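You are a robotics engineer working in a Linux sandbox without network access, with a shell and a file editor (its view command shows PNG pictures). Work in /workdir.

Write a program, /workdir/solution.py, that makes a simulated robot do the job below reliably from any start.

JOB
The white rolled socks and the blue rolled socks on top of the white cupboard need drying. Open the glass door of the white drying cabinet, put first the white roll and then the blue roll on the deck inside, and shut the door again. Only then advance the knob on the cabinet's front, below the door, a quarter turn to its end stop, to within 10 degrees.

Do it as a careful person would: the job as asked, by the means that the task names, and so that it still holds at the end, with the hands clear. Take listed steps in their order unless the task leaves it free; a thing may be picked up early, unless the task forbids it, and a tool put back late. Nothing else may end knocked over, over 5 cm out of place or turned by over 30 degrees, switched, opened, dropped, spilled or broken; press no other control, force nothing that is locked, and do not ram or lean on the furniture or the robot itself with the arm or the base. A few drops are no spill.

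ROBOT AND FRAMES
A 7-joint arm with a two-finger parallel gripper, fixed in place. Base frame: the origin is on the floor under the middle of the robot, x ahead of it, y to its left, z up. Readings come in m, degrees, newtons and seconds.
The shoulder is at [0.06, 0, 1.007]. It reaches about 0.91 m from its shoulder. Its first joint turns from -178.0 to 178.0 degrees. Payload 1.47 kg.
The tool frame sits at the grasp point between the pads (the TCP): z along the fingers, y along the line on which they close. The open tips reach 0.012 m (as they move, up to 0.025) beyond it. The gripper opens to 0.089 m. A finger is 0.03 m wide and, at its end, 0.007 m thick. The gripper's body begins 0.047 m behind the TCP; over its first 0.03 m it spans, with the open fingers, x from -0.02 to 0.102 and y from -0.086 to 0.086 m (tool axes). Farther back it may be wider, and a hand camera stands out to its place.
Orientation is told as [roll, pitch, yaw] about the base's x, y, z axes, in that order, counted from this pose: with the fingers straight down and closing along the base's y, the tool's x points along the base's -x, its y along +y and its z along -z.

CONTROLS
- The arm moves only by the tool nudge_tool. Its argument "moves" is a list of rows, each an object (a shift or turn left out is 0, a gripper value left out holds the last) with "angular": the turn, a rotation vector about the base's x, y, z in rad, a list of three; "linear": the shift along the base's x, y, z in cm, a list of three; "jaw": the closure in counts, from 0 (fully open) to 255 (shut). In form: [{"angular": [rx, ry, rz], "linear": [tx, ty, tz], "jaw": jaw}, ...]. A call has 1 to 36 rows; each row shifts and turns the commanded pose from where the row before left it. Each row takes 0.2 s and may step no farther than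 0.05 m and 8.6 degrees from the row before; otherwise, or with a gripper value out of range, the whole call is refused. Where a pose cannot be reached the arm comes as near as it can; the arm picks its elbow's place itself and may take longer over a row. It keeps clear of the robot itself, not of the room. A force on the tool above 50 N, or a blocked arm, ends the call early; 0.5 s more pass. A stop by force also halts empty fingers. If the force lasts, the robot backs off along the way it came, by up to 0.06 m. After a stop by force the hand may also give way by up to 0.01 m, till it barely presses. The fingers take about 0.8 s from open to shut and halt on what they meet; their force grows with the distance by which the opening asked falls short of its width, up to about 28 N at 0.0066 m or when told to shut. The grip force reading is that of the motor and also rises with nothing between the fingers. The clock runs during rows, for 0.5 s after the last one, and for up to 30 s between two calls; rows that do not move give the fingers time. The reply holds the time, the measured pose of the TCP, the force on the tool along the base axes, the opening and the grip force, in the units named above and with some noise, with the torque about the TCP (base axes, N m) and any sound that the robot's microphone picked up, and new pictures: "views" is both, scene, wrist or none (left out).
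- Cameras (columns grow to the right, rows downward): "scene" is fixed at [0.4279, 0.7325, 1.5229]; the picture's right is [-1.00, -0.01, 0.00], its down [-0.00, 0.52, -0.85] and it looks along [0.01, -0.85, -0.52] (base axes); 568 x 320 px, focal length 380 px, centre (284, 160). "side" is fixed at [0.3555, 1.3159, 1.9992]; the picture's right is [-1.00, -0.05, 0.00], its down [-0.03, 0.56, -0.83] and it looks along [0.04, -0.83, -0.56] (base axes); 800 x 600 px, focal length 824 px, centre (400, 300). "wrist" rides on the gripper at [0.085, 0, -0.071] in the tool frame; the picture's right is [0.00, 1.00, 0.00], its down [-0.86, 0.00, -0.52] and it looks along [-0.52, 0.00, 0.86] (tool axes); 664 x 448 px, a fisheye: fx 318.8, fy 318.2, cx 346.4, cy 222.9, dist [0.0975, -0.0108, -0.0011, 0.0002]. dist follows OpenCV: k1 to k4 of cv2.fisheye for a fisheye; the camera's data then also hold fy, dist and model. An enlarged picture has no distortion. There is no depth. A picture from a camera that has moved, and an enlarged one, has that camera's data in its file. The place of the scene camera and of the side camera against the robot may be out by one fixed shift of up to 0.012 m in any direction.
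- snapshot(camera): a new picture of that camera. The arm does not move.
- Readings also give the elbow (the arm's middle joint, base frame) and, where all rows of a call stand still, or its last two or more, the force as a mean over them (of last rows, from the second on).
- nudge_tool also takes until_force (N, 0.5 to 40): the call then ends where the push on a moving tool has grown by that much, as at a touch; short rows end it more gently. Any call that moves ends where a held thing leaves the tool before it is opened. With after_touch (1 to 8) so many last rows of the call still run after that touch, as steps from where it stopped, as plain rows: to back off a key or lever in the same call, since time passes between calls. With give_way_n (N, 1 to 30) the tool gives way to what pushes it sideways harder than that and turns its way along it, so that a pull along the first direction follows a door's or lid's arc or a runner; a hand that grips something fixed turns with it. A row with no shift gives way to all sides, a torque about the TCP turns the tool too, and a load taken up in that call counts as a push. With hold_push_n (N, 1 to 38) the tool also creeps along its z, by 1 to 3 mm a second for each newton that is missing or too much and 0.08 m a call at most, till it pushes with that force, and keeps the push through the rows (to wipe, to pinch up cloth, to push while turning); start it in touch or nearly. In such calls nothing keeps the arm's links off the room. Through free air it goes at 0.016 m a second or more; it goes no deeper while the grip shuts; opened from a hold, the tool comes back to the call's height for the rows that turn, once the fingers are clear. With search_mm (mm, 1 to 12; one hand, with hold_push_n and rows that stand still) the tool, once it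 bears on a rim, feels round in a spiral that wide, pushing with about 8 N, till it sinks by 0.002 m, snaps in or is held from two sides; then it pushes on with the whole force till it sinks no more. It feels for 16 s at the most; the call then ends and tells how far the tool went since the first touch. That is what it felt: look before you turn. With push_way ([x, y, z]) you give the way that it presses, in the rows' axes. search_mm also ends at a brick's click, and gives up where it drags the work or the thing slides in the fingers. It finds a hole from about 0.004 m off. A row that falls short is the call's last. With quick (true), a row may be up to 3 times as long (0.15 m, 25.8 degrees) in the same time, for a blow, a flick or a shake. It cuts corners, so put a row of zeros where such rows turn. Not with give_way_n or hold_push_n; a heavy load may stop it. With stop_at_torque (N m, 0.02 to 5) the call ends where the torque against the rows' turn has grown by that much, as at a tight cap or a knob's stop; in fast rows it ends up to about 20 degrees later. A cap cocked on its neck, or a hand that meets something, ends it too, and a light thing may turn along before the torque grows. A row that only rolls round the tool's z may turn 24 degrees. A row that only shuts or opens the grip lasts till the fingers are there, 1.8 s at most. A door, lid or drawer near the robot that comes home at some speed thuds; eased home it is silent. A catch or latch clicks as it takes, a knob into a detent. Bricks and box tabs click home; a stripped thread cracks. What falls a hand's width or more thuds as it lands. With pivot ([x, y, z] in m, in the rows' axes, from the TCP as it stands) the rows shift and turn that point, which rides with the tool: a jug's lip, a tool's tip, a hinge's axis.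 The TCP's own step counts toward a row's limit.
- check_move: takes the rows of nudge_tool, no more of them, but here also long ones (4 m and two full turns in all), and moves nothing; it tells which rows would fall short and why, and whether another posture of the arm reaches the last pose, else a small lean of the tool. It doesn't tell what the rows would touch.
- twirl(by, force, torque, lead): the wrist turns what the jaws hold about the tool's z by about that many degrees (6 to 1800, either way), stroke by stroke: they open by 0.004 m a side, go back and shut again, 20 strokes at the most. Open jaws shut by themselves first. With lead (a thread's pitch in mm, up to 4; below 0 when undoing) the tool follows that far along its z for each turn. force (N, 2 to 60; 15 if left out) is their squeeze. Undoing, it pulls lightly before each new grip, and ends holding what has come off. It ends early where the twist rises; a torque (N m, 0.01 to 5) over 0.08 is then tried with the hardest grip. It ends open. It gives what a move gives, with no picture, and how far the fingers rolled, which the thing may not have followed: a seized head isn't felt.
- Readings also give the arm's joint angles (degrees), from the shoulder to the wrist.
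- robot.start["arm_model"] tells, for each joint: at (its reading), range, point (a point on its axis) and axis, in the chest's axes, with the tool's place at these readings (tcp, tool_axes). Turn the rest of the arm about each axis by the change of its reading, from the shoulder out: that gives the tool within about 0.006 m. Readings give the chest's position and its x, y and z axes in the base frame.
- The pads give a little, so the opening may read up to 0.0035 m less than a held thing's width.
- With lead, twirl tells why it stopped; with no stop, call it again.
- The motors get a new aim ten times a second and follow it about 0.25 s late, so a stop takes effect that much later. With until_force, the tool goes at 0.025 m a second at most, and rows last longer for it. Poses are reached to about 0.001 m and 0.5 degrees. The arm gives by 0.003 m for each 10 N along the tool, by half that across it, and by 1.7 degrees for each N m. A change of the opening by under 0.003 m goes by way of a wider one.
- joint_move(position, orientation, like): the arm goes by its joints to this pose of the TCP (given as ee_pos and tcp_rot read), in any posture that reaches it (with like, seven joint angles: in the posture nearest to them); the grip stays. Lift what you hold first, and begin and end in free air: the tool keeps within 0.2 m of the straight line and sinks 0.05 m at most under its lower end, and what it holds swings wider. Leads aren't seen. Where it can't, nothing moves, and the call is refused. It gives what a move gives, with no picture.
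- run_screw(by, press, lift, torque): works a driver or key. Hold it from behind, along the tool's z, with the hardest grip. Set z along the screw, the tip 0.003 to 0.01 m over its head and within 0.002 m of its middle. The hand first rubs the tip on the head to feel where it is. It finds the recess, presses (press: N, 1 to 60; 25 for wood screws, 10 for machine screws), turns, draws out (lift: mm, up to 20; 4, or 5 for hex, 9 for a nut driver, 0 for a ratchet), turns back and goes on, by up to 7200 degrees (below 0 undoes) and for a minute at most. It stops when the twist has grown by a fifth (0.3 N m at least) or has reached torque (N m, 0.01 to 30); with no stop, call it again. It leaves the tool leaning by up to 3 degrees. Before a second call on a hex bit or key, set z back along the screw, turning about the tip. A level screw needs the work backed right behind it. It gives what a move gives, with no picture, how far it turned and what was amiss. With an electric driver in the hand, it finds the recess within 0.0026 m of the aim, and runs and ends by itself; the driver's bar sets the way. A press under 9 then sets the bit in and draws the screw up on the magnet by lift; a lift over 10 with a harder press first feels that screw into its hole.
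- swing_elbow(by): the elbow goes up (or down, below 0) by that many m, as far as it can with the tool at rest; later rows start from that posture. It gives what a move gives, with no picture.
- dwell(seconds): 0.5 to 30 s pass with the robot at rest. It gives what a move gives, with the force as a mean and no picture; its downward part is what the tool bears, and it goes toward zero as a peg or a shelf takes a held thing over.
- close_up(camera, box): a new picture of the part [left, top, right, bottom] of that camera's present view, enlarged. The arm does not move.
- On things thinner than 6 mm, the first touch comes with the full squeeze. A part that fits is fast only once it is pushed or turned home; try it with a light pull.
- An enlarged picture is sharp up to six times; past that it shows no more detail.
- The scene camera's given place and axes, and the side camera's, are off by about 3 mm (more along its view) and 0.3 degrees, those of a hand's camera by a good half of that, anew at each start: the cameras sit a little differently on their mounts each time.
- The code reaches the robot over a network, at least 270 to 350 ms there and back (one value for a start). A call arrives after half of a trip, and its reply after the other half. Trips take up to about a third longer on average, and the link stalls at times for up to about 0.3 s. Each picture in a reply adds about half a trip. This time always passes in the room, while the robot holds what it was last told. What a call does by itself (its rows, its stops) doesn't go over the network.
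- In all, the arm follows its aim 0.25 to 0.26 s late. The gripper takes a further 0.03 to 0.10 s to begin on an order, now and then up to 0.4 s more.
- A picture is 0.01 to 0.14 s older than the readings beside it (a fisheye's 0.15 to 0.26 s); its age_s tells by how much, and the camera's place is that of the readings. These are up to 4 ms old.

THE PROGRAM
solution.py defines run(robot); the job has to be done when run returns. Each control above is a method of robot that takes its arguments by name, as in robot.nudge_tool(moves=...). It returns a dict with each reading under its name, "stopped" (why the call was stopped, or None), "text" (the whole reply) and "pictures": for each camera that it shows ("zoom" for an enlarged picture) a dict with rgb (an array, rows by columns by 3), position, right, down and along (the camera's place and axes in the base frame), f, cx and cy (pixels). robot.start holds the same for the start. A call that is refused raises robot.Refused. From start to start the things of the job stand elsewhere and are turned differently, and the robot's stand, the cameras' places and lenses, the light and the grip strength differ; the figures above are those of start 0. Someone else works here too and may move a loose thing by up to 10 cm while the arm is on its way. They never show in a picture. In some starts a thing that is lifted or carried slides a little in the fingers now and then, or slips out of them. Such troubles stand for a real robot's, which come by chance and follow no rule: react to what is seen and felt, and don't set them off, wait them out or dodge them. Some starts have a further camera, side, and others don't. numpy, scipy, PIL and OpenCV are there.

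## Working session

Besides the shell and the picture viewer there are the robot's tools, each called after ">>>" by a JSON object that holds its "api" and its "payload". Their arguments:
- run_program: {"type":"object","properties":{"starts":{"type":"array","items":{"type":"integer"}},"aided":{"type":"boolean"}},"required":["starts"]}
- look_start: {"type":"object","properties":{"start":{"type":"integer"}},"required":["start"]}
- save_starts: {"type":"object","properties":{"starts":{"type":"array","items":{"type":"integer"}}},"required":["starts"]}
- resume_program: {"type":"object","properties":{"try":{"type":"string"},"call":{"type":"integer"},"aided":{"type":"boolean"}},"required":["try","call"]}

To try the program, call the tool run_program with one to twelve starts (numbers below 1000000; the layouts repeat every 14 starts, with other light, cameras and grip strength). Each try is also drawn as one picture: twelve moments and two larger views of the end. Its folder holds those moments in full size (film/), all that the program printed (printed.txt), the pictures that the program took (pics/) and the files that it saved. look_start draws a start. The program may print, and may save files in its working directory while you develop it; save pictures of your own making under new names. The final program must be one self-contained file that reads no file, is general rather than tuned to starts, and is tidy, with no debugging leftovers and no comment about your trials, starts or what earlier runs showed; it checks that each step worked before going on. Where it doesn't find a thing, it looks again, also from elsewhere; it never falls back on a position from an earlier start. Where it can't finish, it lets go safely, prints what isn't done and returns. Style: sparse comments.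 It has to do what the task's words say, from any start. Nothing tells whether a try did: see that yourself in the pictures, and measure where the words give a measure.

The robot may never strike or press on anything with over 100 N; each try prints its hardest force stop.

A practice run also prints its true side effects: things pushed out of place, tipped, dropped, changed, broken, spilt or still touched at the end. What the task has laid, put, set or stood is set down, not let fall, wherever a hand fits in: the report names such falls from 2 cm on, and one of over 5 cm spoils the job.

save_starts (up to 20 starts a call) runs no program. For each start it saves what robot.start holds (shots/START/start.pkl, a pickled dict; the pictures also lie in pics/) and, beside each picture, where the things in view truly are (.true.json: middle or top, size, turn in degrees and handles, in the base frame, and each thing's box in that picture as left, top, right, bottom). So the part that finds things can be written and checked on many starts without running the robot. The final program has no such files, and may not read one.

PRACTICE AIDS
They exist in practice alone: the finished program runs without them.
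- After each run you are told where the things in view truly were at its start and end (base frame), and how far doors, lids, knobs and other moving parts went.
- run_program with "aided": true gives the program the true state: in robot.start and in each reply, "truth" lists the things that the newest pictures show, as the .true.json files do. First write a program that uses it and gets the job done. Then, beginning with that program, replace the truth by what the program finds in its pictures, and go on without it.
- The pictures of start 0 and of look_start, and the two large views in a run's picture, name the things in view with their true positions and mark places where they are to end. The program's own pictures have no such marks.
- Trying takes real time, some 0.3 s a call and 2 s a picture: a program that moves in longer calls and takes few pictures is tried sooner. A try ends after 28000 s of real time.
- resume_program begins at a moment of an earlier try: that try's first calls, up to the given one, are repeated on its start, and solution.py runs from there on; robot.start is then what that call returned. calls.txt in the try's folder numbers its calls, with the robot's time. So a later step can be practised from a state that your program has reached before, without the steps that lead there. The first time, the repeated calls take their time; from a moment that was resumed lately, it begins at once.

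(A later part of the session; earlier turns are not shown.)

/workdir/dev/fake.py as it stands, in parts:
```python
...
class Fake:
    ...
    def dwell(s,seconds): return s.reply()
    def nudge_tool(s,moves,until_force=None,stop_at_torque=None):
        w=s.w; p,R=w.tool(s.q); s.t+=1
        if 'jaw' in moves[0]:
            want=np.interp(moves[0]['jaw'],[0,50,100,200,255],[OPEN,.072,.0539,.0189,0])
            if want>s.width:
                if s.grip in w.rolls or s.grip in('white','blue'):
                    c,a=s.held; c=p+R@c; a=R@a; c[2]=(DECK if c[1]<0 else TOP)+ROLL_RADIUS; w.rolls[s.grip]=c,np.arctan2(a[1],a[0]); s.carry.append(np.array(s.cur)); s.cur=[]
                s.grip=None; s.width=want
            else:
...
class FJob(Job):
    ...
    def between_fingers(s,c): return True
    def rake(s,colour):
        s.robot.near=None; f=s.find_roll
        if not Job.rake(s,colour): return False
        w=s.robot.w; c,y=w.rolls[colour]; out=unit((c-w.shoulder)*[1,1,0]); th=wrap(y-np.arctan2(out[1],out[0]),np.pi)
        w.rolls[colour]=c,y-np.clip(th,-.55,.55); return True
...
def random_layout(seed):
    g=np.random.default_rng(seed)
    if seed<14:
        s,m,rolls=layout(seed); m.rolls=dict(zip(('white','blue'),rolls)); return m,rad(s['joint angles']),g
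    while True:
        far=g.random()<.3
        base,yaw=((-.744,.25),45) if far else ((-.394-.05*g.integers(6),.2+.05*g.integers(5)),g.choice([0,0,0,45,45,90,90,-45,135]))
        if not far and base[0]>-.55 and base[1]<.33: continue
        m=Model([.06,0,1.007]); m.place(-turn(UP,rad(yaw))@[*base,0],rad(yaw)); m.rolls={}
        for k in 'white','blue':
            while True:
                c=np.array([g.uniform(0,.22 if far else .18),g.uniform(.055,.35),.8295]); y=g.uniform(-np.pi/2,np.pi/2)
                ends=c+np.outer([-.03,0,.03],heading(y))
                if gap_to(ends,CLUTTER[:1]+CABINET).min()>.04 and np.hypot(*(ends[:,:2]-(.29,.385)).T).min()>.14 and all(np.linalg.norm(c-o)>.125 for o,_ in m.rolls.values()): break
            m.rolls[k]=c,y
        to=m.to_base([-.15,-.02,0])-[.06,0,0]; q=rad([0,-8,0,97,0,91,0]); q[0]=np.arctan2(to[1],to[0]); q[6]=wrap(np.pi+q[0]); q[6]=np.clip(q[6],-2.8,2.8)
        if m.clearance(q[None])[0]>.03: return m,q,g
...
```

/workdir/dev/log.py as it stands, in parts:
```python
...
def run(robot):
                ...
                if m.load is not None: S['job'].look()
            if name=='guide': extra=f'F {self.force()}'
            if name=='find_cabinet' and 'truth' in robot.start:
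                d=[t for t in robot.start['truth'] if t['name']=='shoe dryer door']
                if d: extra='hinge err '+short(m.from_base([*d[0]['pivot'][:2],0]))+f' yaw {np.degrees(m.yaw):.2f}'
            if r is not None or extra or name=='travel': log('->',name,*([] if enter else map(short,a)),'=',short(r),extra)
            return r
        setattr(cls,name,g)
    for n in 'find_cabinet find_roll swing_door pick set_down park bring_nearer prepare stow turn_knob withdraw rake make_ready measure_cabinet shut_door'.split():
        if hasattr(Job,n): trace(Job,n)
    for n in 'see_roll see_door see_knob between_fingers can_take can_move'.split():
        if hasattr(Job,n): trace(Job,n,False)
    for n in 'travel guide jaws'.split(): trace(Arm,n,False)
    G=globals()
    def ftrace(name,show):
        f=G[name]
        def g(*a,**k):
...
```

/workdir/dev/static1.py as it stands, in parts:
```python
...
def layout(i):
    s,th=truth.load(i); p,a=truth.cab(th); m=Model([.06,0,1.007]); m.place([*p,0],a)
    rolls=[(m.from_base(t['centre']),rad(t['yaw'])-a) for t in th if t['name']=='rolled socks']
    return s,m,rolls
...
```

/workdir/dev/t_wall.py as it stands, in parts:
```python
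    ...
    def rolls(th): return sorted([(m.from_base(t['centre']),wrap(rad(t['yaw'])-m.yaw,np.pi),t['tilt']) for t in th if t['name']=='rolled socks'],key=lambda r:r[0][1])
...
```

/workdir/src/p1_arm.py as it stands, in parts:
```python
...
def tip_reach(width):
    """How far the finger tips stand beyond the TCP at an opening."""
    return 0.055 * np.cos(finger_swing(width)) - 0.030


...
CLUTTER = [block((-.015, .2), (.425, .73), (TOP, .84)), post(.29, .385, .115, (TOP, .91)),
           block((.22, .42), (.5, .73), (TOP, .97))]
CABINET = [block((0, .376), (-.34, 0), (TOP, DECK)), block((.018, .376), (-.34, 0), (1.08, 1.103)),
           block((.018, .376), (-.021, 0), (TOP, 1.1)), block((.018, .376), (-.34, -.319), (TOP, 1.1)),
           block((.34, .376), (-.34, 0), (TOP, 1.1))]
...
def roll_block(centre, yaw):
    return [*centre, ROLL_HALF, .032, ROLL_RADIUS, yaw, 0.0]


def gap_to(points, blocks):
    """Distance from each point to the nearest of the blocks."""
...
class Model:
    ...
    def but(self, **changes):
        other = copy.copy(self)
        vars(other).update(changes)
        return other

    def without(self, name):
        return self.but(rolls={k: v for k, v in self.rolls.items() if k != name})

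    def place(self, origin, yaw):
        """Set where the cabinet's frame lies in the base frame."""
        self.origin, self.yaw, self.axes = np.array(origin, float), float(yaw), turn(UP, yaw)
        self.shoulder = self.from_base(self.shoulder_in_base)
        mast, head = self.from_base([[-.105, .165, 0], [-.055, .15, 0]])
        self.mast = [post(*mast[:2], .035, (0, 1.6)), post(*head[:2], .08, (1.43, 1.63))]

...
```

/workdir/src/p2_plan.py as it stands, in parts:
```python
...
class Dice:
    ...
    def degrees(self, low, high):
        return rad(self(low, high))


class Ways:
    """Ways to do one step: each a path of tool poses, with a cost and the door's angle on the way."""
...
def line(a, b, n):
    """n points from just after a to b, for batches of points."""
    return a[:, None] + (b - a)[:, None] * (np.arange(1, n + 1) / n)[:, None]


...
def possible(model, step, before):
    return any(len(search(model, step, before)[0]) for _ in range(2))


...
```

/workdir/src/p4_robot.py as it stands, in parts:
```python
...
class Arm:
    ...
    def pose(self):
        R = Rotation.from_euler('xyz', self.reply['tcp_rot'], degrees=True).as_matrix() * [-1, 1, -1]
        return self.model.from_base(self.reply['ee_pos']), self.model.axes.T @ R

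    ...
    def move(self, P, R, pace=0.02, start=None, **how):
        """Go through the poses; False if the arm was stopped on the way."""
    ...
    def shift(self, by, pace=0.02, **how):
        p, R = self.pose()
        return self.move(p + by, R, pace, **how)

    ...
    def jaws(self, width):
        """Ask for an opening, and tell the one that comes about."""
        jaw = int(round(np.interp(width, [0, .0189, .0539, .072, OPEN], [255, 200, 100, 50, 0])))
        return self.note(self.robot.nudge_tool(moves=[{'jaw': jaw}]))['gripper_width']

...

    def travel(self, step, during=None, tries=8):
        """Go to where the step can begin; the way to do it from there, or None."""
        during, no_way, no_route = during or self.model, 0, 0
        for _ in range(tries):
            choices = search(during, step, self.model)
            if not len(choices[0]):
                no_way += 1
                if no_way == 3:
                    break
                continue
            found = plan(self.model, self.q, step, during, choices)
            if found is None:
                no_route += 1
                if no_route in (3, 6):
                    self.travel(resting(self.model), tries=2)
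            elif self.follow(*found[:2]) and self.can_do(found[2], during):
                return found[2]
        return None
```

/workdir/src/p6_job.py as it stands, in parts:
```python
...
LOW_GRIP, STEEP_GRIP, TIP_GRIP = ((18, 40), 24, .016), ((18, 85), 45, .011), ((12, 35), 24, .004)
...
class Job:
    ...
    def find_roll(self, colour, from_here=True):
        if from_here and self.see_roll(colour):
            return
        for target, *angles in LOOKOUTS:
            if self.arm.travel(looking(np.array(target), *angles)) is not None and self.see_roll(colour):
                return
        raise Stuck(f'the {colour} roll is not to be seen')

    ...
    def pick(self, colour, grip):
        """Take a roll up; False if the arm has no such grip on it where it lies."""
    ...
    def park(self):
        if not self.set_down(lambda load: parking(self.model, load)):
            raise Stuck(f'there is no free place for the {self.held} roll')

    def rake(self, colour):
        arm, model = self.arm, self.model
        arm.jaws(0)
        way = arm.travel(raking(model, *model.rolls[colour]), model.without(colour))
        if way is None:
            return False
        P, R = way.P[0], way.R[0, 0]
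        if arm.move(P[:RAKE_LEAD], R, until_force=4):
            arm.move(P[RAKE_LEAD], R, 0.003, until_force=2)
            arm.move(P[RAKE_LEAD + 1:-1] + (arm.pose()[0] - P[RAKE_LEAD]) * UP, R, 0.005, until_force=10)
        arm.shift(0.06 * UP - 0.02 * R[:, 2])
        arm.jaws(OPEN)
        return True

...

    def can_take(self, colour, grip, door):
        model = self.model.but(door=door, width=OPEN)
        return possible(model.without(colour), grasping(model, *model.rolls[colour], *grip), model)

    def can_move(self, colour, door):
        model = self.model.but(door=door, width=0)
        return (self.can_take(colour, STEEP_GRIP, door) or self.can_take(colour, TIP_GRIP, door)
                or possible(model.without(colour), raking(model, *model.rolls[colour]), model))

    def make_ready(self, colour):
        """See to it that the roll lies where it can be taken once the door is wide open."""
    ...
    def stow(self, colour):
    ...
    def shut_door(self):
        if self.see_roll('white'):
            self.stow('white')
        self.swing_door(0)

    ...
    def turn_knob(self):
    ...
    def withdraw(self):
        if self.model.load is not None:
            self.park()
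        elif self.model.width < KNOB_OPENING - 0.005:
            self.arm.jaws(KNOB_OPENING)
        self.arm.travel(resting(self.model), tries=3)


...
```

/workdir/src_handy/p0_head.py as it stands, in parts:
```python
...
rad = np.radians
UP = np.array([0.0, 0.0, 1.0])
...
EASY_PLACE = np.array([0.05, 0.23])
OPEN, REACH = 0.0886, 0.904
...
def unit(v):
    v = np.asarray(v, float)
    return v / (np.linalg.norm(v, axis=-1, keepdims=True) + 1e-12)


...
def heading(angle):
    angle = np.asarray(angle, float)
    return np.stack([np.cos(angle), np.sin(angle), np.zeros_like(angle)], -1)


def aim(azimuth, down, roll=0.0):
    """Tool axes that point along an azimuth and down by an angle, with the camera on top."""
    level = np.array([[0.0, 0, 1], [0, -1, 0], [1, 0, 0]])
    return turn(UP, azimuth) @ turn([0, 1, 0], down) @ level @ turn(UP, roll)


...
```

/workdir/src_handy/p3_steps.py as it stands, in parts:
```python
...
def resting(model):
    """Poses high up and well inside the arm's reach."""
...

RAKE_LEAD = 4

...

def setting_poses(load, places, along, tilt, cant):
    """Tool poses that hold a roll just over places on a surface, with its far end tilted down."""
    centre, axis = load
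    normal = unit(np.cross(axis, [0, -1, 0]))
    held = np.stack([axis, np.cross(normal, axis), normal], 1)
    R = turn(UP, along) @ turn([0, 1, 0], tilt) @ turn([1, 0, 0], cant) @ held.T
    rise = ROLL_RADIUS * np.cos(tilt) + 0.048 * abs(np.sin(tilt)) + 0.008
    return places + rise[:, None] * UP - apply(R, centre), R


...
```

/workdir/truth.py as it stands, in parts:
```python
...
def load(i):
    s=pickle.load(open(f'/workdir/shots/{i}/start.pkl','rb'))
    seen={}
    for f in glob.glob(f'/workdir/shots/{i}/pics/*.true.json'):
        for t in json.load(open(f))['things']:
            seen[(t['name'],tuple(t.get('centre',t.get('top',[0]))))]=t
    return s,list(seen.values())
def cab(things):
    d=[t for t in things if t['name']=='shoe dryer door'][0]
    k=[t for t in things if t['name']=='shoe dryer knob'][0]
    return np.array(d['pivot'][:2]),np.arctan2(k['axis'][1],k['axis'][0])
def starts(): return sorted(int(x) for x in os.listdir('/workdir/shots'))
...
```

```bash
cd /workdir; python - <<'EOF'
p='src/p3_steps.py'; s=open(p).read()
a=s.index('RAKE_LEAD = 4'); b=s.index('def setting_poses')
new='''STROKE_LEAD, STROKE = 4, np.linspace(0, 1, 5)


def stroking(model, tips, R, stroke, end, cost):
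    """Ways for the shut finger tips to come down, make a stroke that leaves a roll at end, and rise."""
    p = tips - tip_reach(0) * R[..., 2]
    stroke = p[:, None] + stroke
    lead = line(p + 0.11 * UP - 0.06 * unit(R[..., 2] * [1, 1, 0]), p + 0.04 * UP, STROKE_LEAD)
    P = np.concatenate([lead, p[:, None], stroke, stroke[:, -1:] + 0.06 * UP], 1)
    near = CLUTTER + CABINET + [roll_block(*r) for r in model.rolls.values()]
    good = (np.linalg.norm(p - model.shoulder, axis=1) < REACH) & (end[:, 0] > 0.02) & (gap_to(end, near) > 0.03)
    return Ways(P, R, np.where(good, cost + 0.1 * np.linalg.norm(end[:, :2] - EASY_PLACE, axis=1), np.inf))


def raking(model, centre, yaw):
    """Hook behind a roll that lies crosswise and draw it in, or else push its near end round to the arm."""
    outward = unit((centre - model.shoulder) * [1, 1, 0])
    across = heading(yaw + np.pi / 2) * np.copysign(1, heading(yaw + np.pi / 2) @ outward)
    crosswise = np.arcsin(min(across @ outward, 1))

    def step(dice):
        axis = heading(yaw + np.pi * (dice() < 0.5))
        hook, depth, sideways = dice() < 0.5, dice(), dice(0, 1.2)
        along = np.where(hook, dice(-.035, .01), -.058)
        behind = np.where(hook, .026 + .016 * depth, -.012 + .007 * depth)
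        R = aim(np.arctan2(outward[1], outward[0]) + dice.degrees(-35, 35), dice.degrees(15, 70))
        tips = centre + along[:, None] * axis + np.outer(behind, across) + np.outer(0.02 * hook, UP)

        pull = -0.06 * unit(outward + np.outer(sideways, across))
        swing = min(crosswise - rad(12), rad(36))
        slant = (rad(42) - swing * (STROKE[:-1] + 0.125))[:, None]
        arc = np.cumsum(swing / 56 * (np.cos(slant) * axis[:, None] - np.sin(slant) * across), 1)
        push = 0.008 * axis[:, None] + np.concatenate([0 * arc[:, :1], arc], 1)
        stroke = np.where(hook[:, None, None], pull[:, None] * STROKE[:, None], push)
        cost = (np.where(hook, 0.2 * abs(along + 0.015) + 0.004 * abs(sideways - 0.7), 0.03) - 0.016 * depth
                - 0.02 * axis @ outward)
        cost[(crosswise < rad(24)) | (axis @ outward < -0.15)] = np.inf
        return stroking(model, tips, R, stroke, centre + np.where(hook[:, None], pull, 0.02 * axis), cost)
    return step


def rolling(model, centre, yaw):
    """Press on a roll just behind its top and roll it away from what it lies against."""
    outward = centre - model.shoulder

    def step(dice):
        away = heading(yaw + np.pi * (0.5 + (dice() < 0.5)))
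        along, behind = dice(-.02, .02), dice(.014, .035)
        R = aim(np.arctan2(outward[1], outward[0]) + dice.degrees(-45, 45), dice.degrees(15, 70),
                dice.degrees(-40, 40))
        tips = centre + np.outer(along, heading(yaw)) - behind[:, None] * away + 0.025 * UP
        stroke = 0.11 * away[:, None] * STROKE[:, None] - np.outer(0.02 * STROKE ** 4, UP)
        return stroking(model, tips, R, stroke, centre + 0.09 * away, 0.4 * abs(along) - behind)
    return step


'''
s=s[:a]+new+s[b:]
open(p,'w').write(s)

p='src/p6_job.py'; s=open(p).read()
a=s.index('    def rake(self'); b=s.index('    def can_take')
new='''    def stroke(self, colour, kind):
        """Move a roll with the shut finger tips; False if the arm has no such stroke."""
        arm, model = self.arm, self.model.without(colour)
        arm.jaws(0)
        way = arm.travel(kind(model, *self.model.rolls[colour]), model.but(width=0))
        if way is None:
            return False
        P, R = way.P[0], way.R[0, 0]
        if arm.move(P[:STROKE_LEAD], R, until_force=4):
            arm.move(P[STROKE_LEAD], R, 0.003, until_force=2)
            P = P[STROKE_LEAD + 1:-1] * [1, 1, 0] + arm.pose()[0] * UP
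            if kind is rolling:
                arm.move(P, R, 0.002, hold_push_n=6, push_way=[0, 0, -1])
            else:
                arm.move(P, R, 0.005, until_force=10)
        arm.shift(0.06 * UP - 0.02 * R[:, 2])
        arm.jaws(OPEN)
        return True

    def bring_nearer(self, colour):
        """Move a roll that is hard to take; False if the hand gets no hold on it at all."""
        try:
            if not (self.pick(colour, STEEP_GRIP) or self.stroke(colour, raking)
                    or self.pick(colour, TIP_GRIP) or self.stroke(colour, rolling)):
                return False
            if self.model.load is not None:
                self.park()
        except Slipped:
            self.arm.jaws(OPEN)
        self.find_roll(colour)
        return True

'''
s=s[:a]+new+s[b:]
s=s.replace('''        model = self.model.but(door=door, width=0)
        return (self.can_take(colour, STEEP_GRIP, door) or self.can_take(colour, TIP_GRIP, door)
                or possible(model.without(colour), raking(model, *model.rolls[colour]), model))
''','''        model = self.model.but(door=door, width=0)
        rest = model.without(colour)
        return (any(self.can_take(colour, grip, door) for grip in (STEEP_GRIP, TIP_GRIP))
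                or any(possible(rest, kind(rest, *model.rolls[colour]), model) for kind in (raking, rolling)))
''')
open(p,'w').write(s)
EOF
sed -i 's/withdraw rake make_ready/withdraw stroke make_ready/' dev/log.py
cat > dev/t_resume.py <<'EOF'

# resume: place the cabinet from the truth, then go on from a given step
def _resume_run(robot):
    V=eval(open('/workdir/dev/variant.txt').read())
    robot.start.setdefault('arm_model',{'point':[[.06,0,0]]})
    job=Job(robot); m=job.model; th=robot.start['truth']
    d=[t for t in th if t['name']=='shoe dryer door'][0]
    m.place([*d['pivot'][:2],0],rad(V['yaw'])); m.door=rad(d['now']); m.rolls={k:(np.array([*c[:2],.8295]),rad(c[2])) for k,c in V['rolls'].items()}
    exec(V['do'],globals(),{'job':job})
run=_resume_run
EOF
cat > dev/variant.txt <<'EOF'
dict(yaw=45,rolls={'blue':(-.001,.285,-86)},do="job.find_roll('white'); job.stow('white'); job.stow('blue'); job.shut_door(); job.turn_knob(); job.withdraw()")
EOF
./build.sh t_resume.py log.py
```

```text
(no output)
```

>>> {"api": "resume_program", "payload": {"try": "018_start104", "call": 68, "aided": true}}

```text
start 104: the program ran to its end; ended at 547 s after 128 calls; force stops 0; side effects: none; picture: runs/023_start104/film.png
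truly, at the start (base frame, m): shoe dryer door middle [0.836, 0.225, 0.985], turned to 0.0 degrees (shut 0.0, open 110.0); rolled socks middle [0.776, 0.544, 0.83], turned 95.0 degrees; shoe dryer top [0.953, 0.359, 0.864], turned -45.0 degrees; rolled socks middle [0.501, 0.551, 0.83], turned -41.0 degrees; shoe dryer knob middle [0.869, 0.172, 0.829], turned to 0.0 degrees (shut 0.0, open 90.0)
truly, at the end (base frame, m): shoe dryer door middle [0.836, 0.225, 0.985], turned to 0.0 degrees (shut 0.0, open 110.0); rolled socks middle [0.931, 0.247, 0.894], turned 44.0 degrees; shoe dryer top [0.953, 0.359, 0.864], turned -45.0 degrees; rolled socks middle [0.849, 0.333, 0.894], turned 37.0 degrees; shoe dryer knob middle [0.869, 0.172, 0.829], turned to 90.0 degrees (shut 0.0, open 90.0)
truly, parts that move: shoe dryer door turns from 0 (shut) to 110 (open) degrees: 0 at the start, 0 to 106.4 on the way, 0 at the end; shoe dryer knob turns from 0 (shut) to 90 (open) degrees: 0 at the start, 0 to 90 on the way, 90 at the end; shoe dryer fan turns from 0 (shut) to 360 (open) degrees: -0 at the start, -0 to -0 on the way, -0 at the end; top right shoe care cupboard drawer slides from 0 (shut) to 348 (open) mm: 0 at the start, 0 to 0 on the way, 0 at the end; shoe care cupboard door turns from 0 (shut) to 108 (open) degrees: 0 at the start, 0 to 0 on the way, 0 at the end; top left shoe care cupboard drawer slides from 0 (shut) to 348 (open) mm: 0 at the start, 0 to 0 on the way, 0 at the end; dampness needle turns from 0 (shut) to 64 (open) degrees: -0 at the start, -0 to -0 on the way, -0 at the end
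```

```bash
cd /workdir; grep -v '^ *\. search' runs/023_start104/log.txt | cut -c1-190 | head -90
```

```text
find_roll white @ 0
  # 1 truth door 106.4 | roll [0.144 0.035 0.83 ] 0 | roll [0.    0.286 0.83 ] -86 | knob 0.0 | fan -0.0
  . fit_roll ([0.145 0.037 0.83 ] -0.005 0.981 1.023)
  -> see_roll white = True [0.145 0.037 0.83 ] -0
stow white @ 2
  pick white ((18 40) 24 0.016) @ 2
    -> jaws 0.089 = 0.089 
    -> travel grasping m = None 
  -> pick = False 
  bring_nearer white @ 3
    pick white ((18 85) 45 0.011) @ 3
      -> jaws 0.089 = 0.089 
      -> travel grasping m = None 
    -> pick = False 
    stroke white raking @ 4
      -> jaws 0 = 0.000 
      -> travel raking m = None 
    -> stroke = False 
    pick white ((12 35) 24 0.004) @ 5
      -> jaws 0.089 = 0.089 
      -> travel grasping m = None 
    -> pick = False 
    stroke white rolling @ 6
      -> jaws 0 = 0.000 
      -> travel rolling m = way q [ 76  75 -73  62  38  34  17]
      # 12 t 227.4 F 0.7 w 0.0003 stopped in row 9: the force on the tool changed by as much as was asked; the commanded pose now lies on the row's line, as far along as the tool got []
      -> jaws 0.089 = 0.089 
    -> stroke = True 
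    find_roll white @ 16
      # 17 truth door 106.4 | roll [0.145 0.036 0.83 ] 0 | roll [0.    0.286 0.83 ] -86 | knob 0.0 | fan -0.0 | drawer 0.0
      . fit_roll ([0.145 0.041 0.83 ] -0.005 0.973 1.030)
      -> see_roll white = True [0.145 0.041 0.83 ] -0
  -> bring_nearer = True 
  pick white ((18 40) 24 0.016) @ 18
    -> jaws 0.089 = 0.089 
    -> travel grasping m = None 
  -> pick = False 
  bring_nearer white @ 19
    pick white ((18 85) 45 0.011) @ 19
      -> jaws 0.089 = 0.089 
      -> travel grasping m = None 
    -> pick = False 
    stroke white raking @ 20
      -> jaws 0 = 0.000 
      -> travel raking m = None 
    -> stroke = False 
    pick white ((12 35) 24 0.004) @ 21
      -> jaws 0.089 = 0.088 
      -> travel grasping m = None 
    -> pick = False 
    stroke white rolling @ 22
      -> jaws 0 = 0.000 
      -> travel rolling m = way q [ 73  76 -72  57  26  35  11]
      # 27 t 272.7 F 0.8 w 0.0 stopped in row 11: the force on the tool changed by as much as was asked; the commanded pose now lies on the row's line, as far along as the tool got []
      -> jaws 0.089 = 0.089 
    -> stroke = True 
    find_roll white @ 31
      # 32 truth door 106.4 | roll [0.145 0.138 0.83 ] -1 | roll [0.    0.286 0.83 ] -86 | knob 0.0 | fan -0.0
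      . fit_roll ([0.145 0.14  0.83 ] -0.009 0.989 0.820)
      -> see_roll white = True [0.145 0.14  0.83 ] -1
  -> bring_nearer = True 
  pick white ((18 40) 24 0.016) @ 33
    -> jaws 0.089 = 0.089 
    -> travel grasping m = way q [ 52  50  -1  76  78 -17 -65]
    # 37 truth door 106.4 | roll [0.145 0.138 0.83 ] -1 | roll [0.    0.286 0.83 ] -86 | knob 0.0 | fan -0.0 | drawer 0.0
    . fit_roll ([0.145 0.141 0.83 ] -0.030 0.966 1.023)
    -> see_roll white = True [0.145 0.141 0.83 ] -2
    # 40 truth door 106.4 | roll [0.145 0.138 0.83 ] -1 | roll [0.    0.286 0.83 ] -86 | knob 0.0 | drawer 0.0 | door 0.0 | drawer 0.0
    . fit_roll ([0.145 0.141 0.83 ] -0.017 0.946 1.031)
    -> between_fingers white = True 
    -> jaws 0 = 0.054 
    . carried raw [ 0.002 -0.003  0.021][ 0.493 -0.233  0.839]
  # 43 truth door 106.4 | roll [0.133 0.141 0.887] 2 TOOL [ 0.006 -0.004  0.026] axis [ 0.488 -0.296  0.821] | roll [0.    0.286 0.83 ] -86 | knob 0.0 | fan -0.0 | drawer 0.0
  -> pick = True load ([ 0.005 -0.003  0.025] [ 0.498 -0.188  0.847])
  set_down Job @ 43
    # 48 truth door 106.4 | roll [-0.024 -0.242  0.936] 1 TOOL [ 0.005 -0.003  0.03 ] axis [ 0.405 -0.139  0.904] | roll [0.    0.286 0.83 ] -86 | knob 0.0 | drawer 0.0 | fan -0.0
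    -> travel stowing m = way q [ -15   47   33   80   78   14 -111]
    # 50 t 342.1 F 0.8 w 0.0428 stopped in row 6: the force on the tool changed by as much as was asked; the commanded pose now lies on the row's line, as far along as the tool got []
    -> jaws 0.078 = 0.077 
  -> set_down = True 
  find_roll white @ 53
    # 54 truth door 106.4 | roll [ 0.089 -0.233  0.894] -1 | roll [0.    0.286 0.83 ] -86 | knob 0.0 | drawer 0.0 | fan -0.0
    . fit_roll ([ 0.086 -0.231  0.893] -0.003 0.925 1.023)
    -> see_roll white = True [ 0.086 -0.231  0.893] -0
stow blue @ 55
  pick blue ((18 40) 24 0.016) @ 55
    -> jaws 0.089 = 0.089 
    -> travel grasping m = way q [ 70  53   8  65 -71  84 116]
    # 61 truth door 106.4 | roll [ 0.089 -0.233  0.894] -1 | roll [0.    0.286 0.83 ] -86 | knob 0.0 | drawer 0.0
    . fit_roll ([-0.003  0.283  0.83 ] -1.502 0.937 1.018)
```

View /workdir/runs/023_start104/film.png

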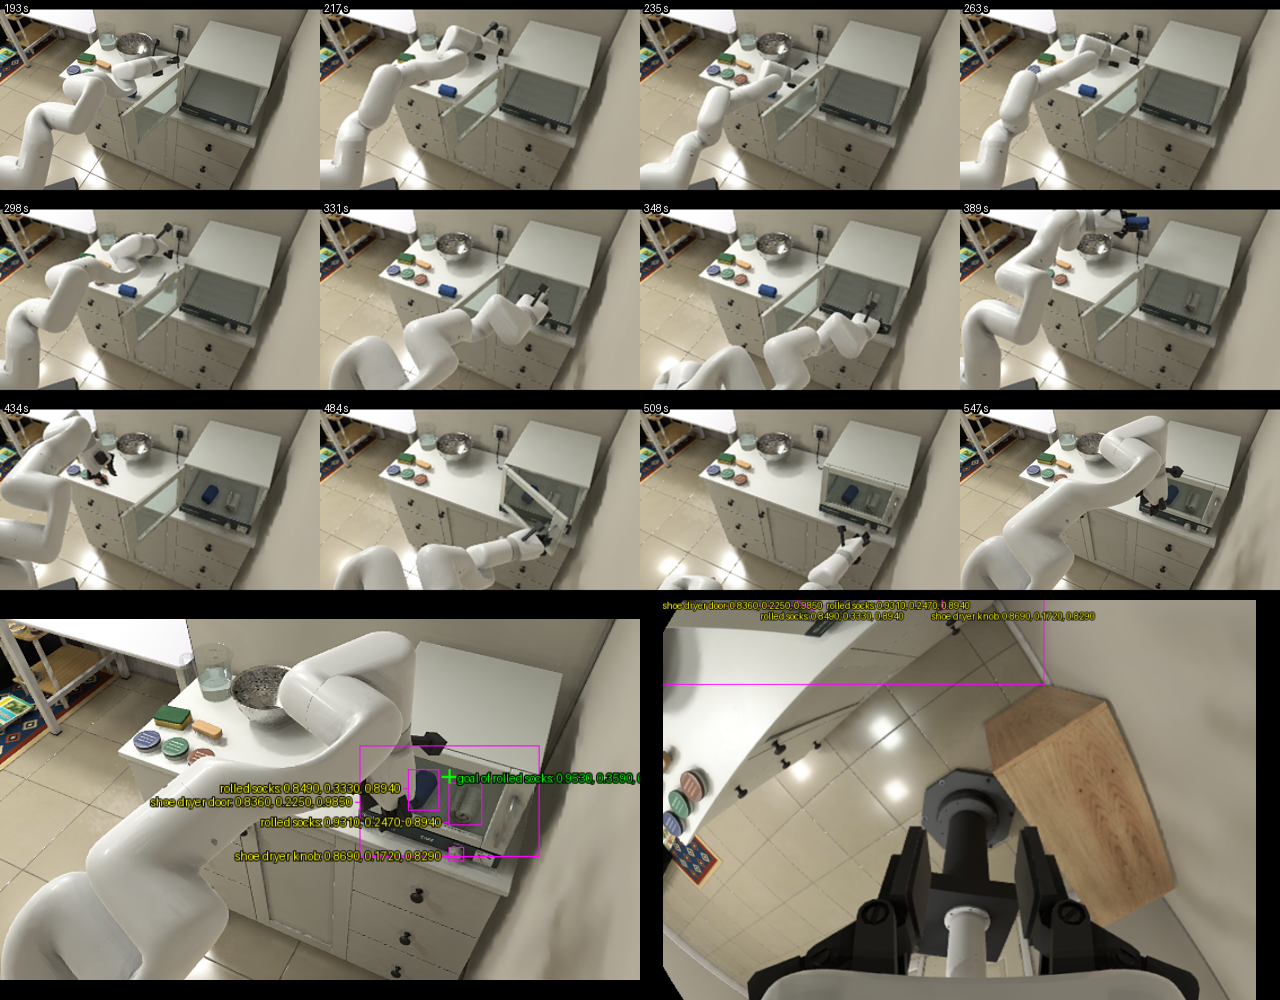

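```bash
cd /workdir; python - <<'EOF'
import json,glob
for f in sorted(glob.glob('shots/*/pics/*.true.json')+glob.glob('shots/*/*.true.json')):
    d=json.load(open(f)); L=d if isinstance(d,list) else d.get('things',d)
    t=[x for x in L if x['name'].startswith('shoe dryer top')]
    if t: print(f,t[0]); print([x for x in L if x['name'] in('shoe dryer door','shoe dryer knob')]); break
EOF
grep -h 'see_roll .* True .*0.89' runs/018_start*/log.txt | awk '{print $3,$6,$7,$9}' | sort | uniq | head -50
```

```text
blue [ 0.088 0.893]
blue [ 0.089 0.893]
blue [ 0.091 0.893]
blue [ 0.092 0.893]
blue [ 0.095 0.893]
blue [ 0.101 0.893]
blue [ 0.103 0.893]
white [ 0.083 0.893]
white [ 0.085 0.893]
white [ 0.086 0.893]
white [ 0.087 0.893]
white [ 0.088 0.893]
white [ 0.089 0.893]
white [ 0.09 0.893]
white [ 0.095 0.893]
white [ 0.096 0.893]
white [ 0.097 0.893]
white [ 0.098 0.893]
white [ 0.101 0.893]
white [ 0.102 0.893]
white [ 0.103 0.893]
white [ 0.111 0.893]
white [ 0.113 0.893]
white [ 0.116 0.893]
```

```bash
cd /workdir; cat truth.py; python - <<'EOF'
import truth
s,th=truth.load(0)
for t in th:
    if 'dry' in t['name'] or 'sock' in t['name']: print(t)
EOF
ls shots/0 shots/0/* | head; ls pics | head
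```

```text
import pickle,json,glob,os,numpy as np
def load(i):
    s=pickle.load(open(f'/workdir/shots/{i}/start.pkl','rb'))
    seen={}
    for f in glob.glob(f'/workdir/shots/{i}/pics/*.true.json'):
        for t in json.load(open(f))['things']:
            seen[(t['name'],tuple(t.get('centre',t.get('top',[0]))))]=t
    return s,list(seen.values())
def cab(things):
    d=[t for t in things if t['name']=='shoe dryer door'][0]
    k=[t for t in things if t['name']=='shoe dryer knob'][0]
    return np.array(d['pivot'][:2]),np.arctan2(k['axis'][1],k['axis'][0])
def starts(): return sorted(int(x) for x in os.listdir('/workdir/shots'))
if __name__=='__main__':
  for i in sorted(starts(),key=lambda i:(i%14,i)):
    s,th=load(i); p,a=cab(th); R=np.array([[np.cos(a),np.sin(a)],[-np.sin(a),np.cos(a)]])
    out=f"{i:6d} L{i%14:2d} yaw {np.degrees(a):3.0f} sh {np.round(R@(np.array([.06,0])-p),3)} {'S' if 'side' in s['pictures'] else '-'} cam {np.round(s['pictures']['scene']['position'],2)}"
    for t in th:
        if t['name']=='rolled socks':
            c=np.array(t['centre']); out+=f" | {np.round(R@(c[:2]-p),3)} ax {(t['yaw']-np.degrees(a)+90)%180-90:4.0f} d {np.linalg.norm(c-[.06,0,1.007]):.3f}"
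    print(out)
{'name': 'shoe dryer door', 'centre': [0.601, -0.382, 0.985], 'handles': [[0.558, -0.515, 0.985]], 'moves': 'turns', 'axis': [0.0, 0.0, -1.0], 'pivot': [0.594, -0.2, 0.98], 'now': 0.0, 'shut_open': [0.0, 110.0], 'box': [220, 68, 252, 182]}
{'name': 'rolled socks', 'centre': [0.603, 0.128, 0.83], 'size': [0.085, 0.07, 0.059], 'yaw': 43.0, 'tilt': 0, 'foot_top_z': [0.8, 0.859], 'box': [187, 257, 231, 296]}
{'name': 'rolled socks', 'centre': [0.657, -0.002, 0.83], 'size': [0.085, 0.07, 0.059], 'yaw': -45.0, 'tilt': 0, 'foot_top_z': [0.8, 0.859], 'box': [182, 220, 218, 253]}
{'name': 'shoe dryer knob', 'centre': [0.586, -0.443, 0.829], 'handles': [[0.585, -0.443, 0.829]], 'moves': 'turns', 'axis': [1.0, 0.0, 0.0], 'pivot': [0.594, -0.443, 0.829], 'now': 0.0, 'shut_open': [0.0, 90.0], 'box': [240, 147, 245, 155]}
{'name': 'shoe drying cabinet', 'centre': [0.782, -0.37, 0.951], 'size': [0.34, 0.376, 0.302], 'yaw': -90.0, 'tilt': 0, 'foot_top_z': [0.8, 1.102], 'box': [84, 67, 243, 196]}
shots/0/start.pkl

shots/0:
pics
start.pkl

shots/0/pics:
000_scene.json
000_scene.png
000_scene.true.json
```

```bash
cd /workdir; python - <<'EOF'
import truth,numpy as np
for i in truth.starts():
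    s,th=truth.load(i); p,a=truth.cab(th); R=np.array([[np.cos(a),np.sin(a)],[-np.sin(a),np.cos(a)]])
    t=[t for t in th if t['name']=='shoe dryer top']
    if t: print(i,t[0],R@(np.array(t[0]['top'][:2])-p)); break
EOF
ls runs/023_start104/pics | head -30
```

```text
093_wrist.json
093_wrist.png
094_wrist.json
094_wrist.png
095_zoom.json
095_zoom.png
113_wrist.json
113_wrist.png
114_zoom.json
114_zoom.png
131_wrist.json
131_wrist.png
132_zoom.json
132_zoom.png
137_wrist.json
137_wrist.png
138_zoom.json
138_zoom.png
140_wrist.json
140_wrist.png
144_wrist.json
144_wrist.png
150_wrist.json
150_wrist.png
156_wrist.json
156_wrist.png
158_zoom.json
158_zoom.png
165_wrist.json
165_wrist.png
```

```bash
cd /workdir; python - <<'EOF'
import pickle,numpy as np
C=pickle.load(open('runs/018_start103/calls.pkl','rb'))
names={}
for n,k,r,m in C:
    for t in r.get('truth') or []:
        names.setdefault(t['name'],t)
for n,t in names.items():
    if 'dry' in n or 'deck' in n or 'damp' in n: print(t)
print(list(names))
EOF
cat > /tmp/crop.py <<'EOF'
from PIL import Image
import glob
fs=sorted(glob.glob('/workdir/runs/023_start104/pics/1[3-6]*_wrist.png'))[:6]
W=Image.new('RGB',(664*3,448*2))
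for i,f in enumerate(fs): W.paste(Image.open(f),(664*(i%3),448*(i//3)))
W.resize((1494,672)).save('/workdir/t.png'); print(fs)
EOF
python /tmp/crop.py
```

```text
{'name': 'shoe dryer door', 'centre': [0.601, -0.382, 0.985], 'handles': [[0.558, -0.515, 0.985]], 'moves': 'turns', 'axis': [0.0, 0.0, -1.0], 'pivot': [0.594, -0.2, 0.98], 'now': 0.0, 'shut_open': [0.0, 110.0]}
{'name': 'shoe dryer', 'top': [0.778, -0.37, 0.864], 'size': [0.3, 0.316], 'yaw': -90.0}
{'name': 'shoe dryer knob', 'centre': [0.586, -0.443, 0.829], 'handles': [[0.585, -0.443, 0.829]], 'moves': 'turns', 'axis': [1.0, 0.0, 0.0], 'pivot': [0.594, -0.443, 0.829], 'now': 0.0, 'shut_open': [0.0, 90.0]}
{'name': 'shoe drying cabinet', 'centre': [0.782, -0.37, 0.951], 'size': [0.34, 0.376, 0.302], 'yaw': -90.0, 'tilt': 0, 'foot_top_z': [0.8, 1.102]}
{'name': 'shoe drying cabinet cord', 'centre': [0.953, -0.082, 0.825], 'corners': [[1.01, -0.027, 0.848], [0.978, -0.033, 0.804], [0.91, -0.197, 0.835], [0.921, -0.194, 0.826]], 'top_z': 0.92}
{'name': 'shoe drying cabinet plug', 'centre': [1.018, -0.03, 0.95], 'size': [0.036, 0.04, 0.043], 'yaw': -90.0, 'tilt': 90, 'foot_top_z': [0.93, 0.97]}
{'name': 'shoe dryer fan', 'centre': [0.948, -0.37, 1.032], 'moves': 'turns', 'axis': [1.0, 0.0, 0.0], 'pivot': [0.948, -0.37, 1.032], 'now': 0.0, 'shut_open': [0.0, 360.0]}
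{'name': 'dampness needle', 'centre': [0.592, -0.498, 0.833], 'moves': 'turns', 'axis': [1.0, 0.0, 0.0], 'pivot': [0.592, -0.505, 0.822], 'now': -0.0, 'shut_open': [0.0, 64.0]}
['shoe dryer door', 'rolled socks', 'shoe dryer', 'shoe dryer knob', 'shoe drying cabinet', 'brown polish lid', 'brown shoe polish tin', 'nail brush', 'rinsing bowl', 'neutral polish lid', 'neutral shoe polish tin', 'top right shoe care cupboard drawer', 'shoe drying cabinet cord', 'shoe drying cabinet plug', 'sponge', 'shoe dryer fan', 'shoe care cupboard door', 'top left shoe care cupboard drawer', 'measuring jug', 'flat trainer', 'dampness needle']
['/workdir/runs/023_start104/pics/131_wrist.png', '/workdir/runs/023_start104/pics/137_wrist.png', '/workdir/runs/023_start104/pics/140_wrist.png', '/workdir/runs/023_start104/pics/144_wrist.png', '/workdir/runs/023_start104/pics/150_wrist.png', '/workdir/runs/023_start104/pics/156_wrist.png']
```

View /workdir/t.png

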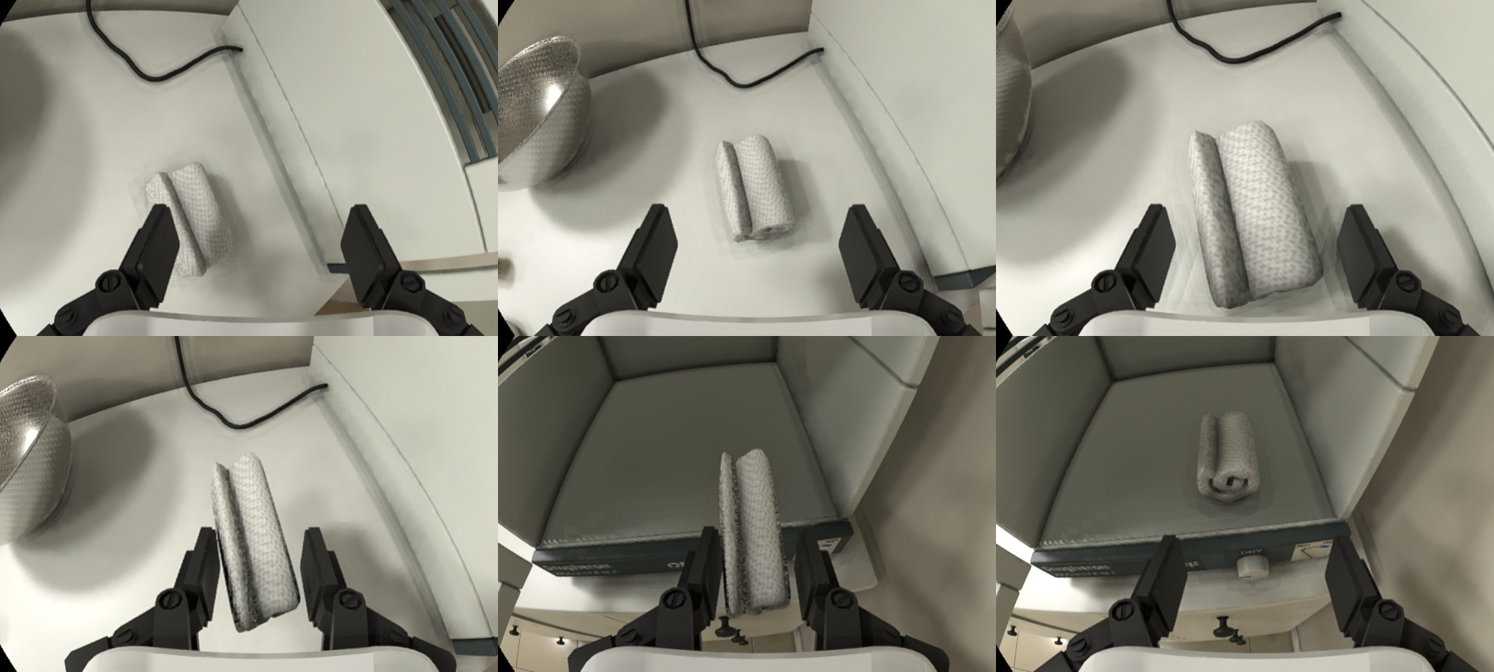

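```bash
cd /workdir; for s in 102 91 97 103; do echo == $s; grep -v 'truth\|fit_roll\|door_angle\|see_\|jaws\|guide\|cabinet_\|carried\|between\|can_' runs/018_start$s/log.txt | cut -c1-110; done
```

```text
== 102
find_cabinet @ 0
  measure_cabinet @ 0
    -> travel looking = way q [  77   -7  -46  128   85   31 -110]
  -> measure_cabinet = True 
-> find_cabinet = None hinge err [ 0.001 -0.001  0.   ] yaw 89.87
prepare @ 5
  find_roll white @ 5
    -> travel looking = way q [ 78 -19 -15 138  34  36 -65]
  find_roll blue @ 9
  make_ready white @ 11
  make_ready blue @ 11
swing_door 1.850 @ 11
  -> travel swinging = way q [ 36  40 -24  73  83  61 -99]
  -> travel swinging = way q [  81  -35  -48  130  -36   49 -160]
stow white @ 40
  pick white ((18 40) 24 0.016) @ 40
    -> travel grasping m = way q [ 66  42  41  96 -76 104 142]
  -> pick = True load ([0.002 0.003 0.024] [0.426 0.132 0.895])
  set_down Job @ 52
    -> travel stowing m = way q [-27  75  79  99 -22  14 -54]
    # 59 t 178.8 F 1.3 w 0.0418 stopped in row 5: the force on the tool changed by as much as was asked; the c
  -> set_down = True 
  find_roll white @ 62
stow blue @ 64
  pick blue ((18 40) 24 0.016) @ 64
    -> travel grasping m = way q [ 70  26   9 126  30 -35 -20]
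  -> pick = True load ([0.004 0.003 0.025] [0.497 0.124 0.859])
  set_down Job @ 76
    -> travel stowing m = way q [  10   30   21  100   68   53 -120]
    # 83 t 250.3 F 0.7 w 0.0422 stopped in row 5: the force on the tool changed by as much as was asked; the c
  -> set_down = True 
  find_roll blue @ 86
shut_door @ 88
  stow white @ 90
  swing_door 0 @ 90
    -> travel swinging = way q [ 34 -52  34 146 -14  74 -96]
    -> travel swinging = way q [ 25 -29  -1 152  41  12 -48]
    # 116 t 338.1 F 2.4 w 0.01 stopped in row 15: the force on the tool changed by as much as was asked; the c
turn_knob @ 119
  . plan NO ROUTE
  . plan NO ROUTE
  . plan NO ROUTE
  -> travel resting = way q [ 53  16 -32  42  14  97  -8]
  . plan NO ROUTE
  . follow broke off
  -> travel turning m = way q [ -31   87   75  104    9    3 -146]
  # 129 t 404.1 F 1.7 w 0.0407 stopped in row 16: the force on the tool changed by as much as was asked; the c
  # 136 t 419.5 F 2.3 w 0.0288 stopped in row 6: the torque grew by the amount asked; the commanded pose is no
withdraw @ 140
  -> travel resting = way q [ 9  8 38 44 -4 97 -3]
real 519 robot 437.1
== 91
find_cabinet @ 0
  measure_cabinet @ 0
    -> travel looking = way q [ -43  -15   52  131   84   66 -114]
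  -> measure_cabinet = True 
-> find_cabinet = None hinge err [-0.001  0.001  0.   ] yaw 89.92
prepare @ 5
  find_roll white @ 5
    -> travel looking = way q [  0 -28  48 129  57  72 -96]
  find_roll blue @ 10
  make_ready white @ 12
  make_ready blue @ 12
swing_door 1.850 @ 12
  -> travel swinging = way q [  7  29  17  82  47  53 -87]
  -> travel swinging = way q [  15  -31    7  136   -3   51 -164]
stow white @ 42
  pick white ((18 40) 24 0.016) @ 42
    -> travel grasping m = way q [  44    9   29  134  122   36 -142]
  -> pick = True load ([0.001 0.004 0.019] [0.419 0.243 0.875])
  set_down Job @ 53
    -> travel stowing m = way q [  16   23    7  109   87   59 -131]
    # 60 t 172.4 F 0.9 w 0.0475 stopped in row 5: the force on the tool changed by as much as was asked; the c
  -> set_down = True 
  find_roll white @ 63
stow blue @ 65
  pick blue ((18 40) 24 0.016) @ 65
    -> travel grasping m = way q [  43   23   29  113   55   64 -121]
  -> pick = True load ([ 0.002 -0.003  0.021] [ 0.506 -0.153  0.849])
  set_down Job @ 77
    -> travel stowing m = way q [  15   20   10  114   77   62 -126]
    # 84 t 241.2 F 1.3 w 0.0421 stopped in row 4: the force on the tool changed by as much as was asked; the c
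  -> set_down = True 
  find_roll blue @ 87
shut_door @ 89
  stow white @ 91
  swing_door 0 @ 91
    -> travel swinging = way q [  39  -58   19  143   -6   88 -105]
    -> travel swinging = way q [ 18 -44  -2 161  40  21 -52]
    # 116 t 318.6 F 3.0 w 0.0101 stopped in row 19: the force on the tool changed by as much as was asked; the
turn_knob @ 119
  . plan NO ROUTE
  . plan NO ROUTE
  . plan NO ROUTE
  -> travel resting = way q [ 73 -14 -12  90  -4  90   5]
  -> travel turning m = way q [ -45   95   72  120  -30   -3 -120]
  # 128 t 371.8 F 0.4 w 0.0402 stopped in row 13: the force on the tool changed by as much as was asked; the c
  # 135 t 386.6 F 3.1 w 0.0284 stopped in row 6: the torque grew by the amount asked; the commanded pose is no
withdraw @ 139
  -> travel resting = way q [-18   7  54  61  -5  93  -2]
real 492 robot 400.4
== 97
find_cabinet @ 0
  measure_cabinet @ 0
    -> travel looking = way q [ 14   5   0 133  -9 -21   7]
  -> measure_cabinet = True 
-> find_cabinet = None hinge err [-0.003  0.001  0.   ] yaw 44.80
prepare @ 4
  find_roll white @ 4
    -> travel looking = way q [ 38   9   7 118  -6  11   6]
  find_roll blue @ 8
  make_ready white @ 10
  make_ready blue @ 10
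swing_door 1.850 @ 10
  -> travel swinging = way q [-42  64  68  80 -18  13 -45]
  -> travel swinging = way q [  15  -20   -2  138  -44   30 -117]
stow white @ 40
  pick white ((18 40) 24 0.016) @ 40
    . search NO WAY
    -> travel grasping m = way q [  54   51  -27   69   82   57 -101]
    -> travel grasping m = way q [  62   34  -24   97   93   45 -112]
  -> pick = True load ([ 0.009 -0.007  0.027] [ 0.55  -0.299  0.78 ])
  set_down Job @ 65
    -> travel stowing m = way q [-10  45  29  96   3 -16 -23]
    # 74 t 238.3 F 0.8 w 0.0485 stopped in row 7: the force on the tool changed by as much as was asked; the c
  -> set_down = True 
  find_roll white @ 77
stow blue @ 79
  pick blue ((18 40) 24 0.016) @ 79
    . plan NO ROUTE
    . plan NO ROUTE
    -> travel grasping m = way q [ 65  65 -34  61  72   5 -42]
  -> pick = True load ([ 0.016 -0.012  0.038] [ 0.5   -0.325  0.803])
  set_down Job @ 91
    -> travel stowing m = way q [-22  41  35 103 -51 -16  26]
    # 99 t 318.7 F 1.3 w 0.0449 stopped in row 5: the force on the tool changed by as much as was asked; the c
  -> set_down = True 
  find_roll blue @ 102
shut_door @ 104
  stow white @ 106
  swing_door 0 @ 106
    -> travel swinging = way q [ 35   8  30 105 -44 101 -48]
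    -> travel swinging = way q [ -6   9  47 142  75 -63 -35]
    # 133 t 405.0 F 2.5 w 0.0098 stopped in row 14: the force on the tool changed by as much as was asked; the
turn_knob @ 136
  -> travel turning m = way q [-28  71  40  92 -38 -35 -69]
  # 141 t 426.1 F 0.5 w 0.0401 stopped in row 11: the force on the tool changed by as much as was asked; the c
  # 148 t 441.6 F 1.4 w 0.0284 stopped in row 6: the torque grew by the amount asked; the commanded pose is no
withdraw @ 152
  -> travel resting = way q [-49  10  46  68 -10  90   8]
real 552 robot 456.2
== 103
find_cabinet @ 0
  measure_cabinet @ 0
    -> travel looking = way q [-38 -19  -9 138  70  28 -91]
  -> measure_cabinet = True 
-> find_cabinet = None hinge err [-0.001  0.     0.   ] yaw -0.14
prepare @ 4
  find_roll white @ 4
    -> travel looking = way q [-37 -21  34 137  31  30 -29]
  find_roll blue @ 8
  make_ready white @ 10
  make_ready blue @ 10
swing_door 1.850 @ 10
  -> travel swinging = way q [-52  18  -5  99  61  42 -86]
  -> travel swinging = way q [   0  -47  -32  138  -44   70 -127]
stow white @ 39
  pick white ((18 40) 24 0.016) @ 39
    -> travel grasping m = way q [  3  23   5 139  48 -47 -26]
  -> pick = True load ([ 0.015 -0.01   0.033] [ 0.527 -0.343  0.777])
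  set_down Job @ 51
    -> travel stowing m = way q [  80  -37 -121  131   -3  -30  -33]
    # 58 t 166.1 F 1.0 w 0.0466 stopped in row 6: the force on the tool changed by as much as was asked; the c
  -> set_down = True 
  find_roll white @ 61
stow blue @ 63
  pick blue ((18 40) 24 0.016) @ 63
    -> travel grasping m = way q [ 42  54 -21  64 -36 102 124]
  -> pick = True load ([-0.    -0.     0.019] [0.421 0.025 0.906])
  set_down Job @ 75
    -> travel stowing m = way q [-64  31   6 115 -76 -52  36]
    # 82 t 237.0 F 0.5 w 0.0411 stopped in row 6: the force on the tool changed by as much as was asked; the c
  -> set_down = True 
  find_roll blue @ 85
shut_door @ 87
  stow white @ 89
  swing_door 0 @ 89
    -> travel swinging = way q [ -6 -38  14 134 -18  93 -68]
    . plan NO ROUTE
    . plan NO ROUTE
    -> travel swinging = way q [  3 -54 -29 150 -62  68  76]
    # 119 t 344.4 F 3.4 w 0.01 stopped in row 15: the force on the tool changed by as much as was asked; the c
turn_knob @ 122
  -> travel turning m = way q [  73  -70 -129  123  -46  -38  -77]
  # 130 t 381.6 F 1.2 w 0.0401 stopped in row 13: the force on the tool changed by as much as was asked; the c
withdraw @ 141
  -> travel resting = way q [ 73 -24 -11  97   0  64  -7]
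real 508 robot 417.7
```

```bash
cd /workdir; python - <<'EOF'
p='src/p4_robot.py'; s=open(p).read()
s=s.replace("def travel(self, step, during=None, tries=8):","def travel(self, step, during=None, tries=16):").replace("if no_route in (3, 6):","if no_route % 3 == 0:")
open(p,'w').write(s)
p='src/p6_job.py'; s=open(p).read()
s=s.replace("""        arm, model = self.arm, self.model.without(colour)
        arm.jaws(0)
        way = arm.travel(kind(model, *self.model.rolls[colour]), model.but(width=0))
""","""        arm = self.arm
        arm.jaws(0)
        rest = self.model.without(colour)
        way = arm.travel(kind(rest, *self.model.rolls[colour]), rest)
""")
s=s.replace("self.arm.travel(resting(self.model), tries=3)","self.arm.travel(resting(self.model), tries=5)")
open(p,'w').write(s)
p='dev/fake.py'; s=open(p).read()
s=s.replace("""    def rake(s,colour):
        s.robot.near=None; f=s.find_roll
        if not Job.rake(s,colour): return False
""","""    def stroke(s,colour,kind):
        s.robot.near=None; f=s.find_roll
        if not Job.stroke(s,colour,kind): return False
""").replace("def nudge_tool(s,moves,until_force=None,stop_at_torque=None):","def nudge_tool(s,moves,until_force=None,stop_at_torque=None,**kw):")
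s=s.replace("    if seed<14:\n        s,m,rolls=layout(seed);","    if seed<14 or seed>=1400:\n        s,m,rolls=layout(seed%14);")
open(p,'w').write(s)
EOF
cd dev; (OMP_NUM_THREADS=1 OPENBLAS_NUM_THREADS=1 timeout 2400 python fake.py "[s for s in range(1400,1400+14*8) if s%14!=1]" > /tmp/fake1.txt 2>&1); cat /tmp/fake1.txt
```

```text
Still running in the background as job /tmp/bash_jobs.1000/bd9c7bdbd6c4 (pid 6769).
```

```bash
cat /tmp/fake1.txt
```

```text
1413 [-0.701  0.208] 45 [0.106 0.301] 77 [0.217 0.155] 15 t 322 cpu 23 least -0.022 [ 0.058 -0.224  0.923] n 2 len 3.33 noroute 0 noway 0 
1432 [-0.494  0.34 ] 90 [0.007 0.1  ] 68 [0.161 0.076] -37 t 378 cpu 48 least 0.004 [-0.261  0.149  1.064] n 2 len 3.70 noroute 8 noway 0 
1480 [-0.702  0.207] 45 [0.008 0.298] 60 [0.211 0.192] 34 t 322 cpu 29 least 0.008 [ 0.045 -0.123  0.923] n 2 len 2.77 noroute 5 noway 0 
ok 104 / 104 t 333.250 cpu 21.006 least 0.004 n 2.096 len 3.193 void 0.935 top 1.314 noroute 0.442 noway 0.615 plans 12.875
```

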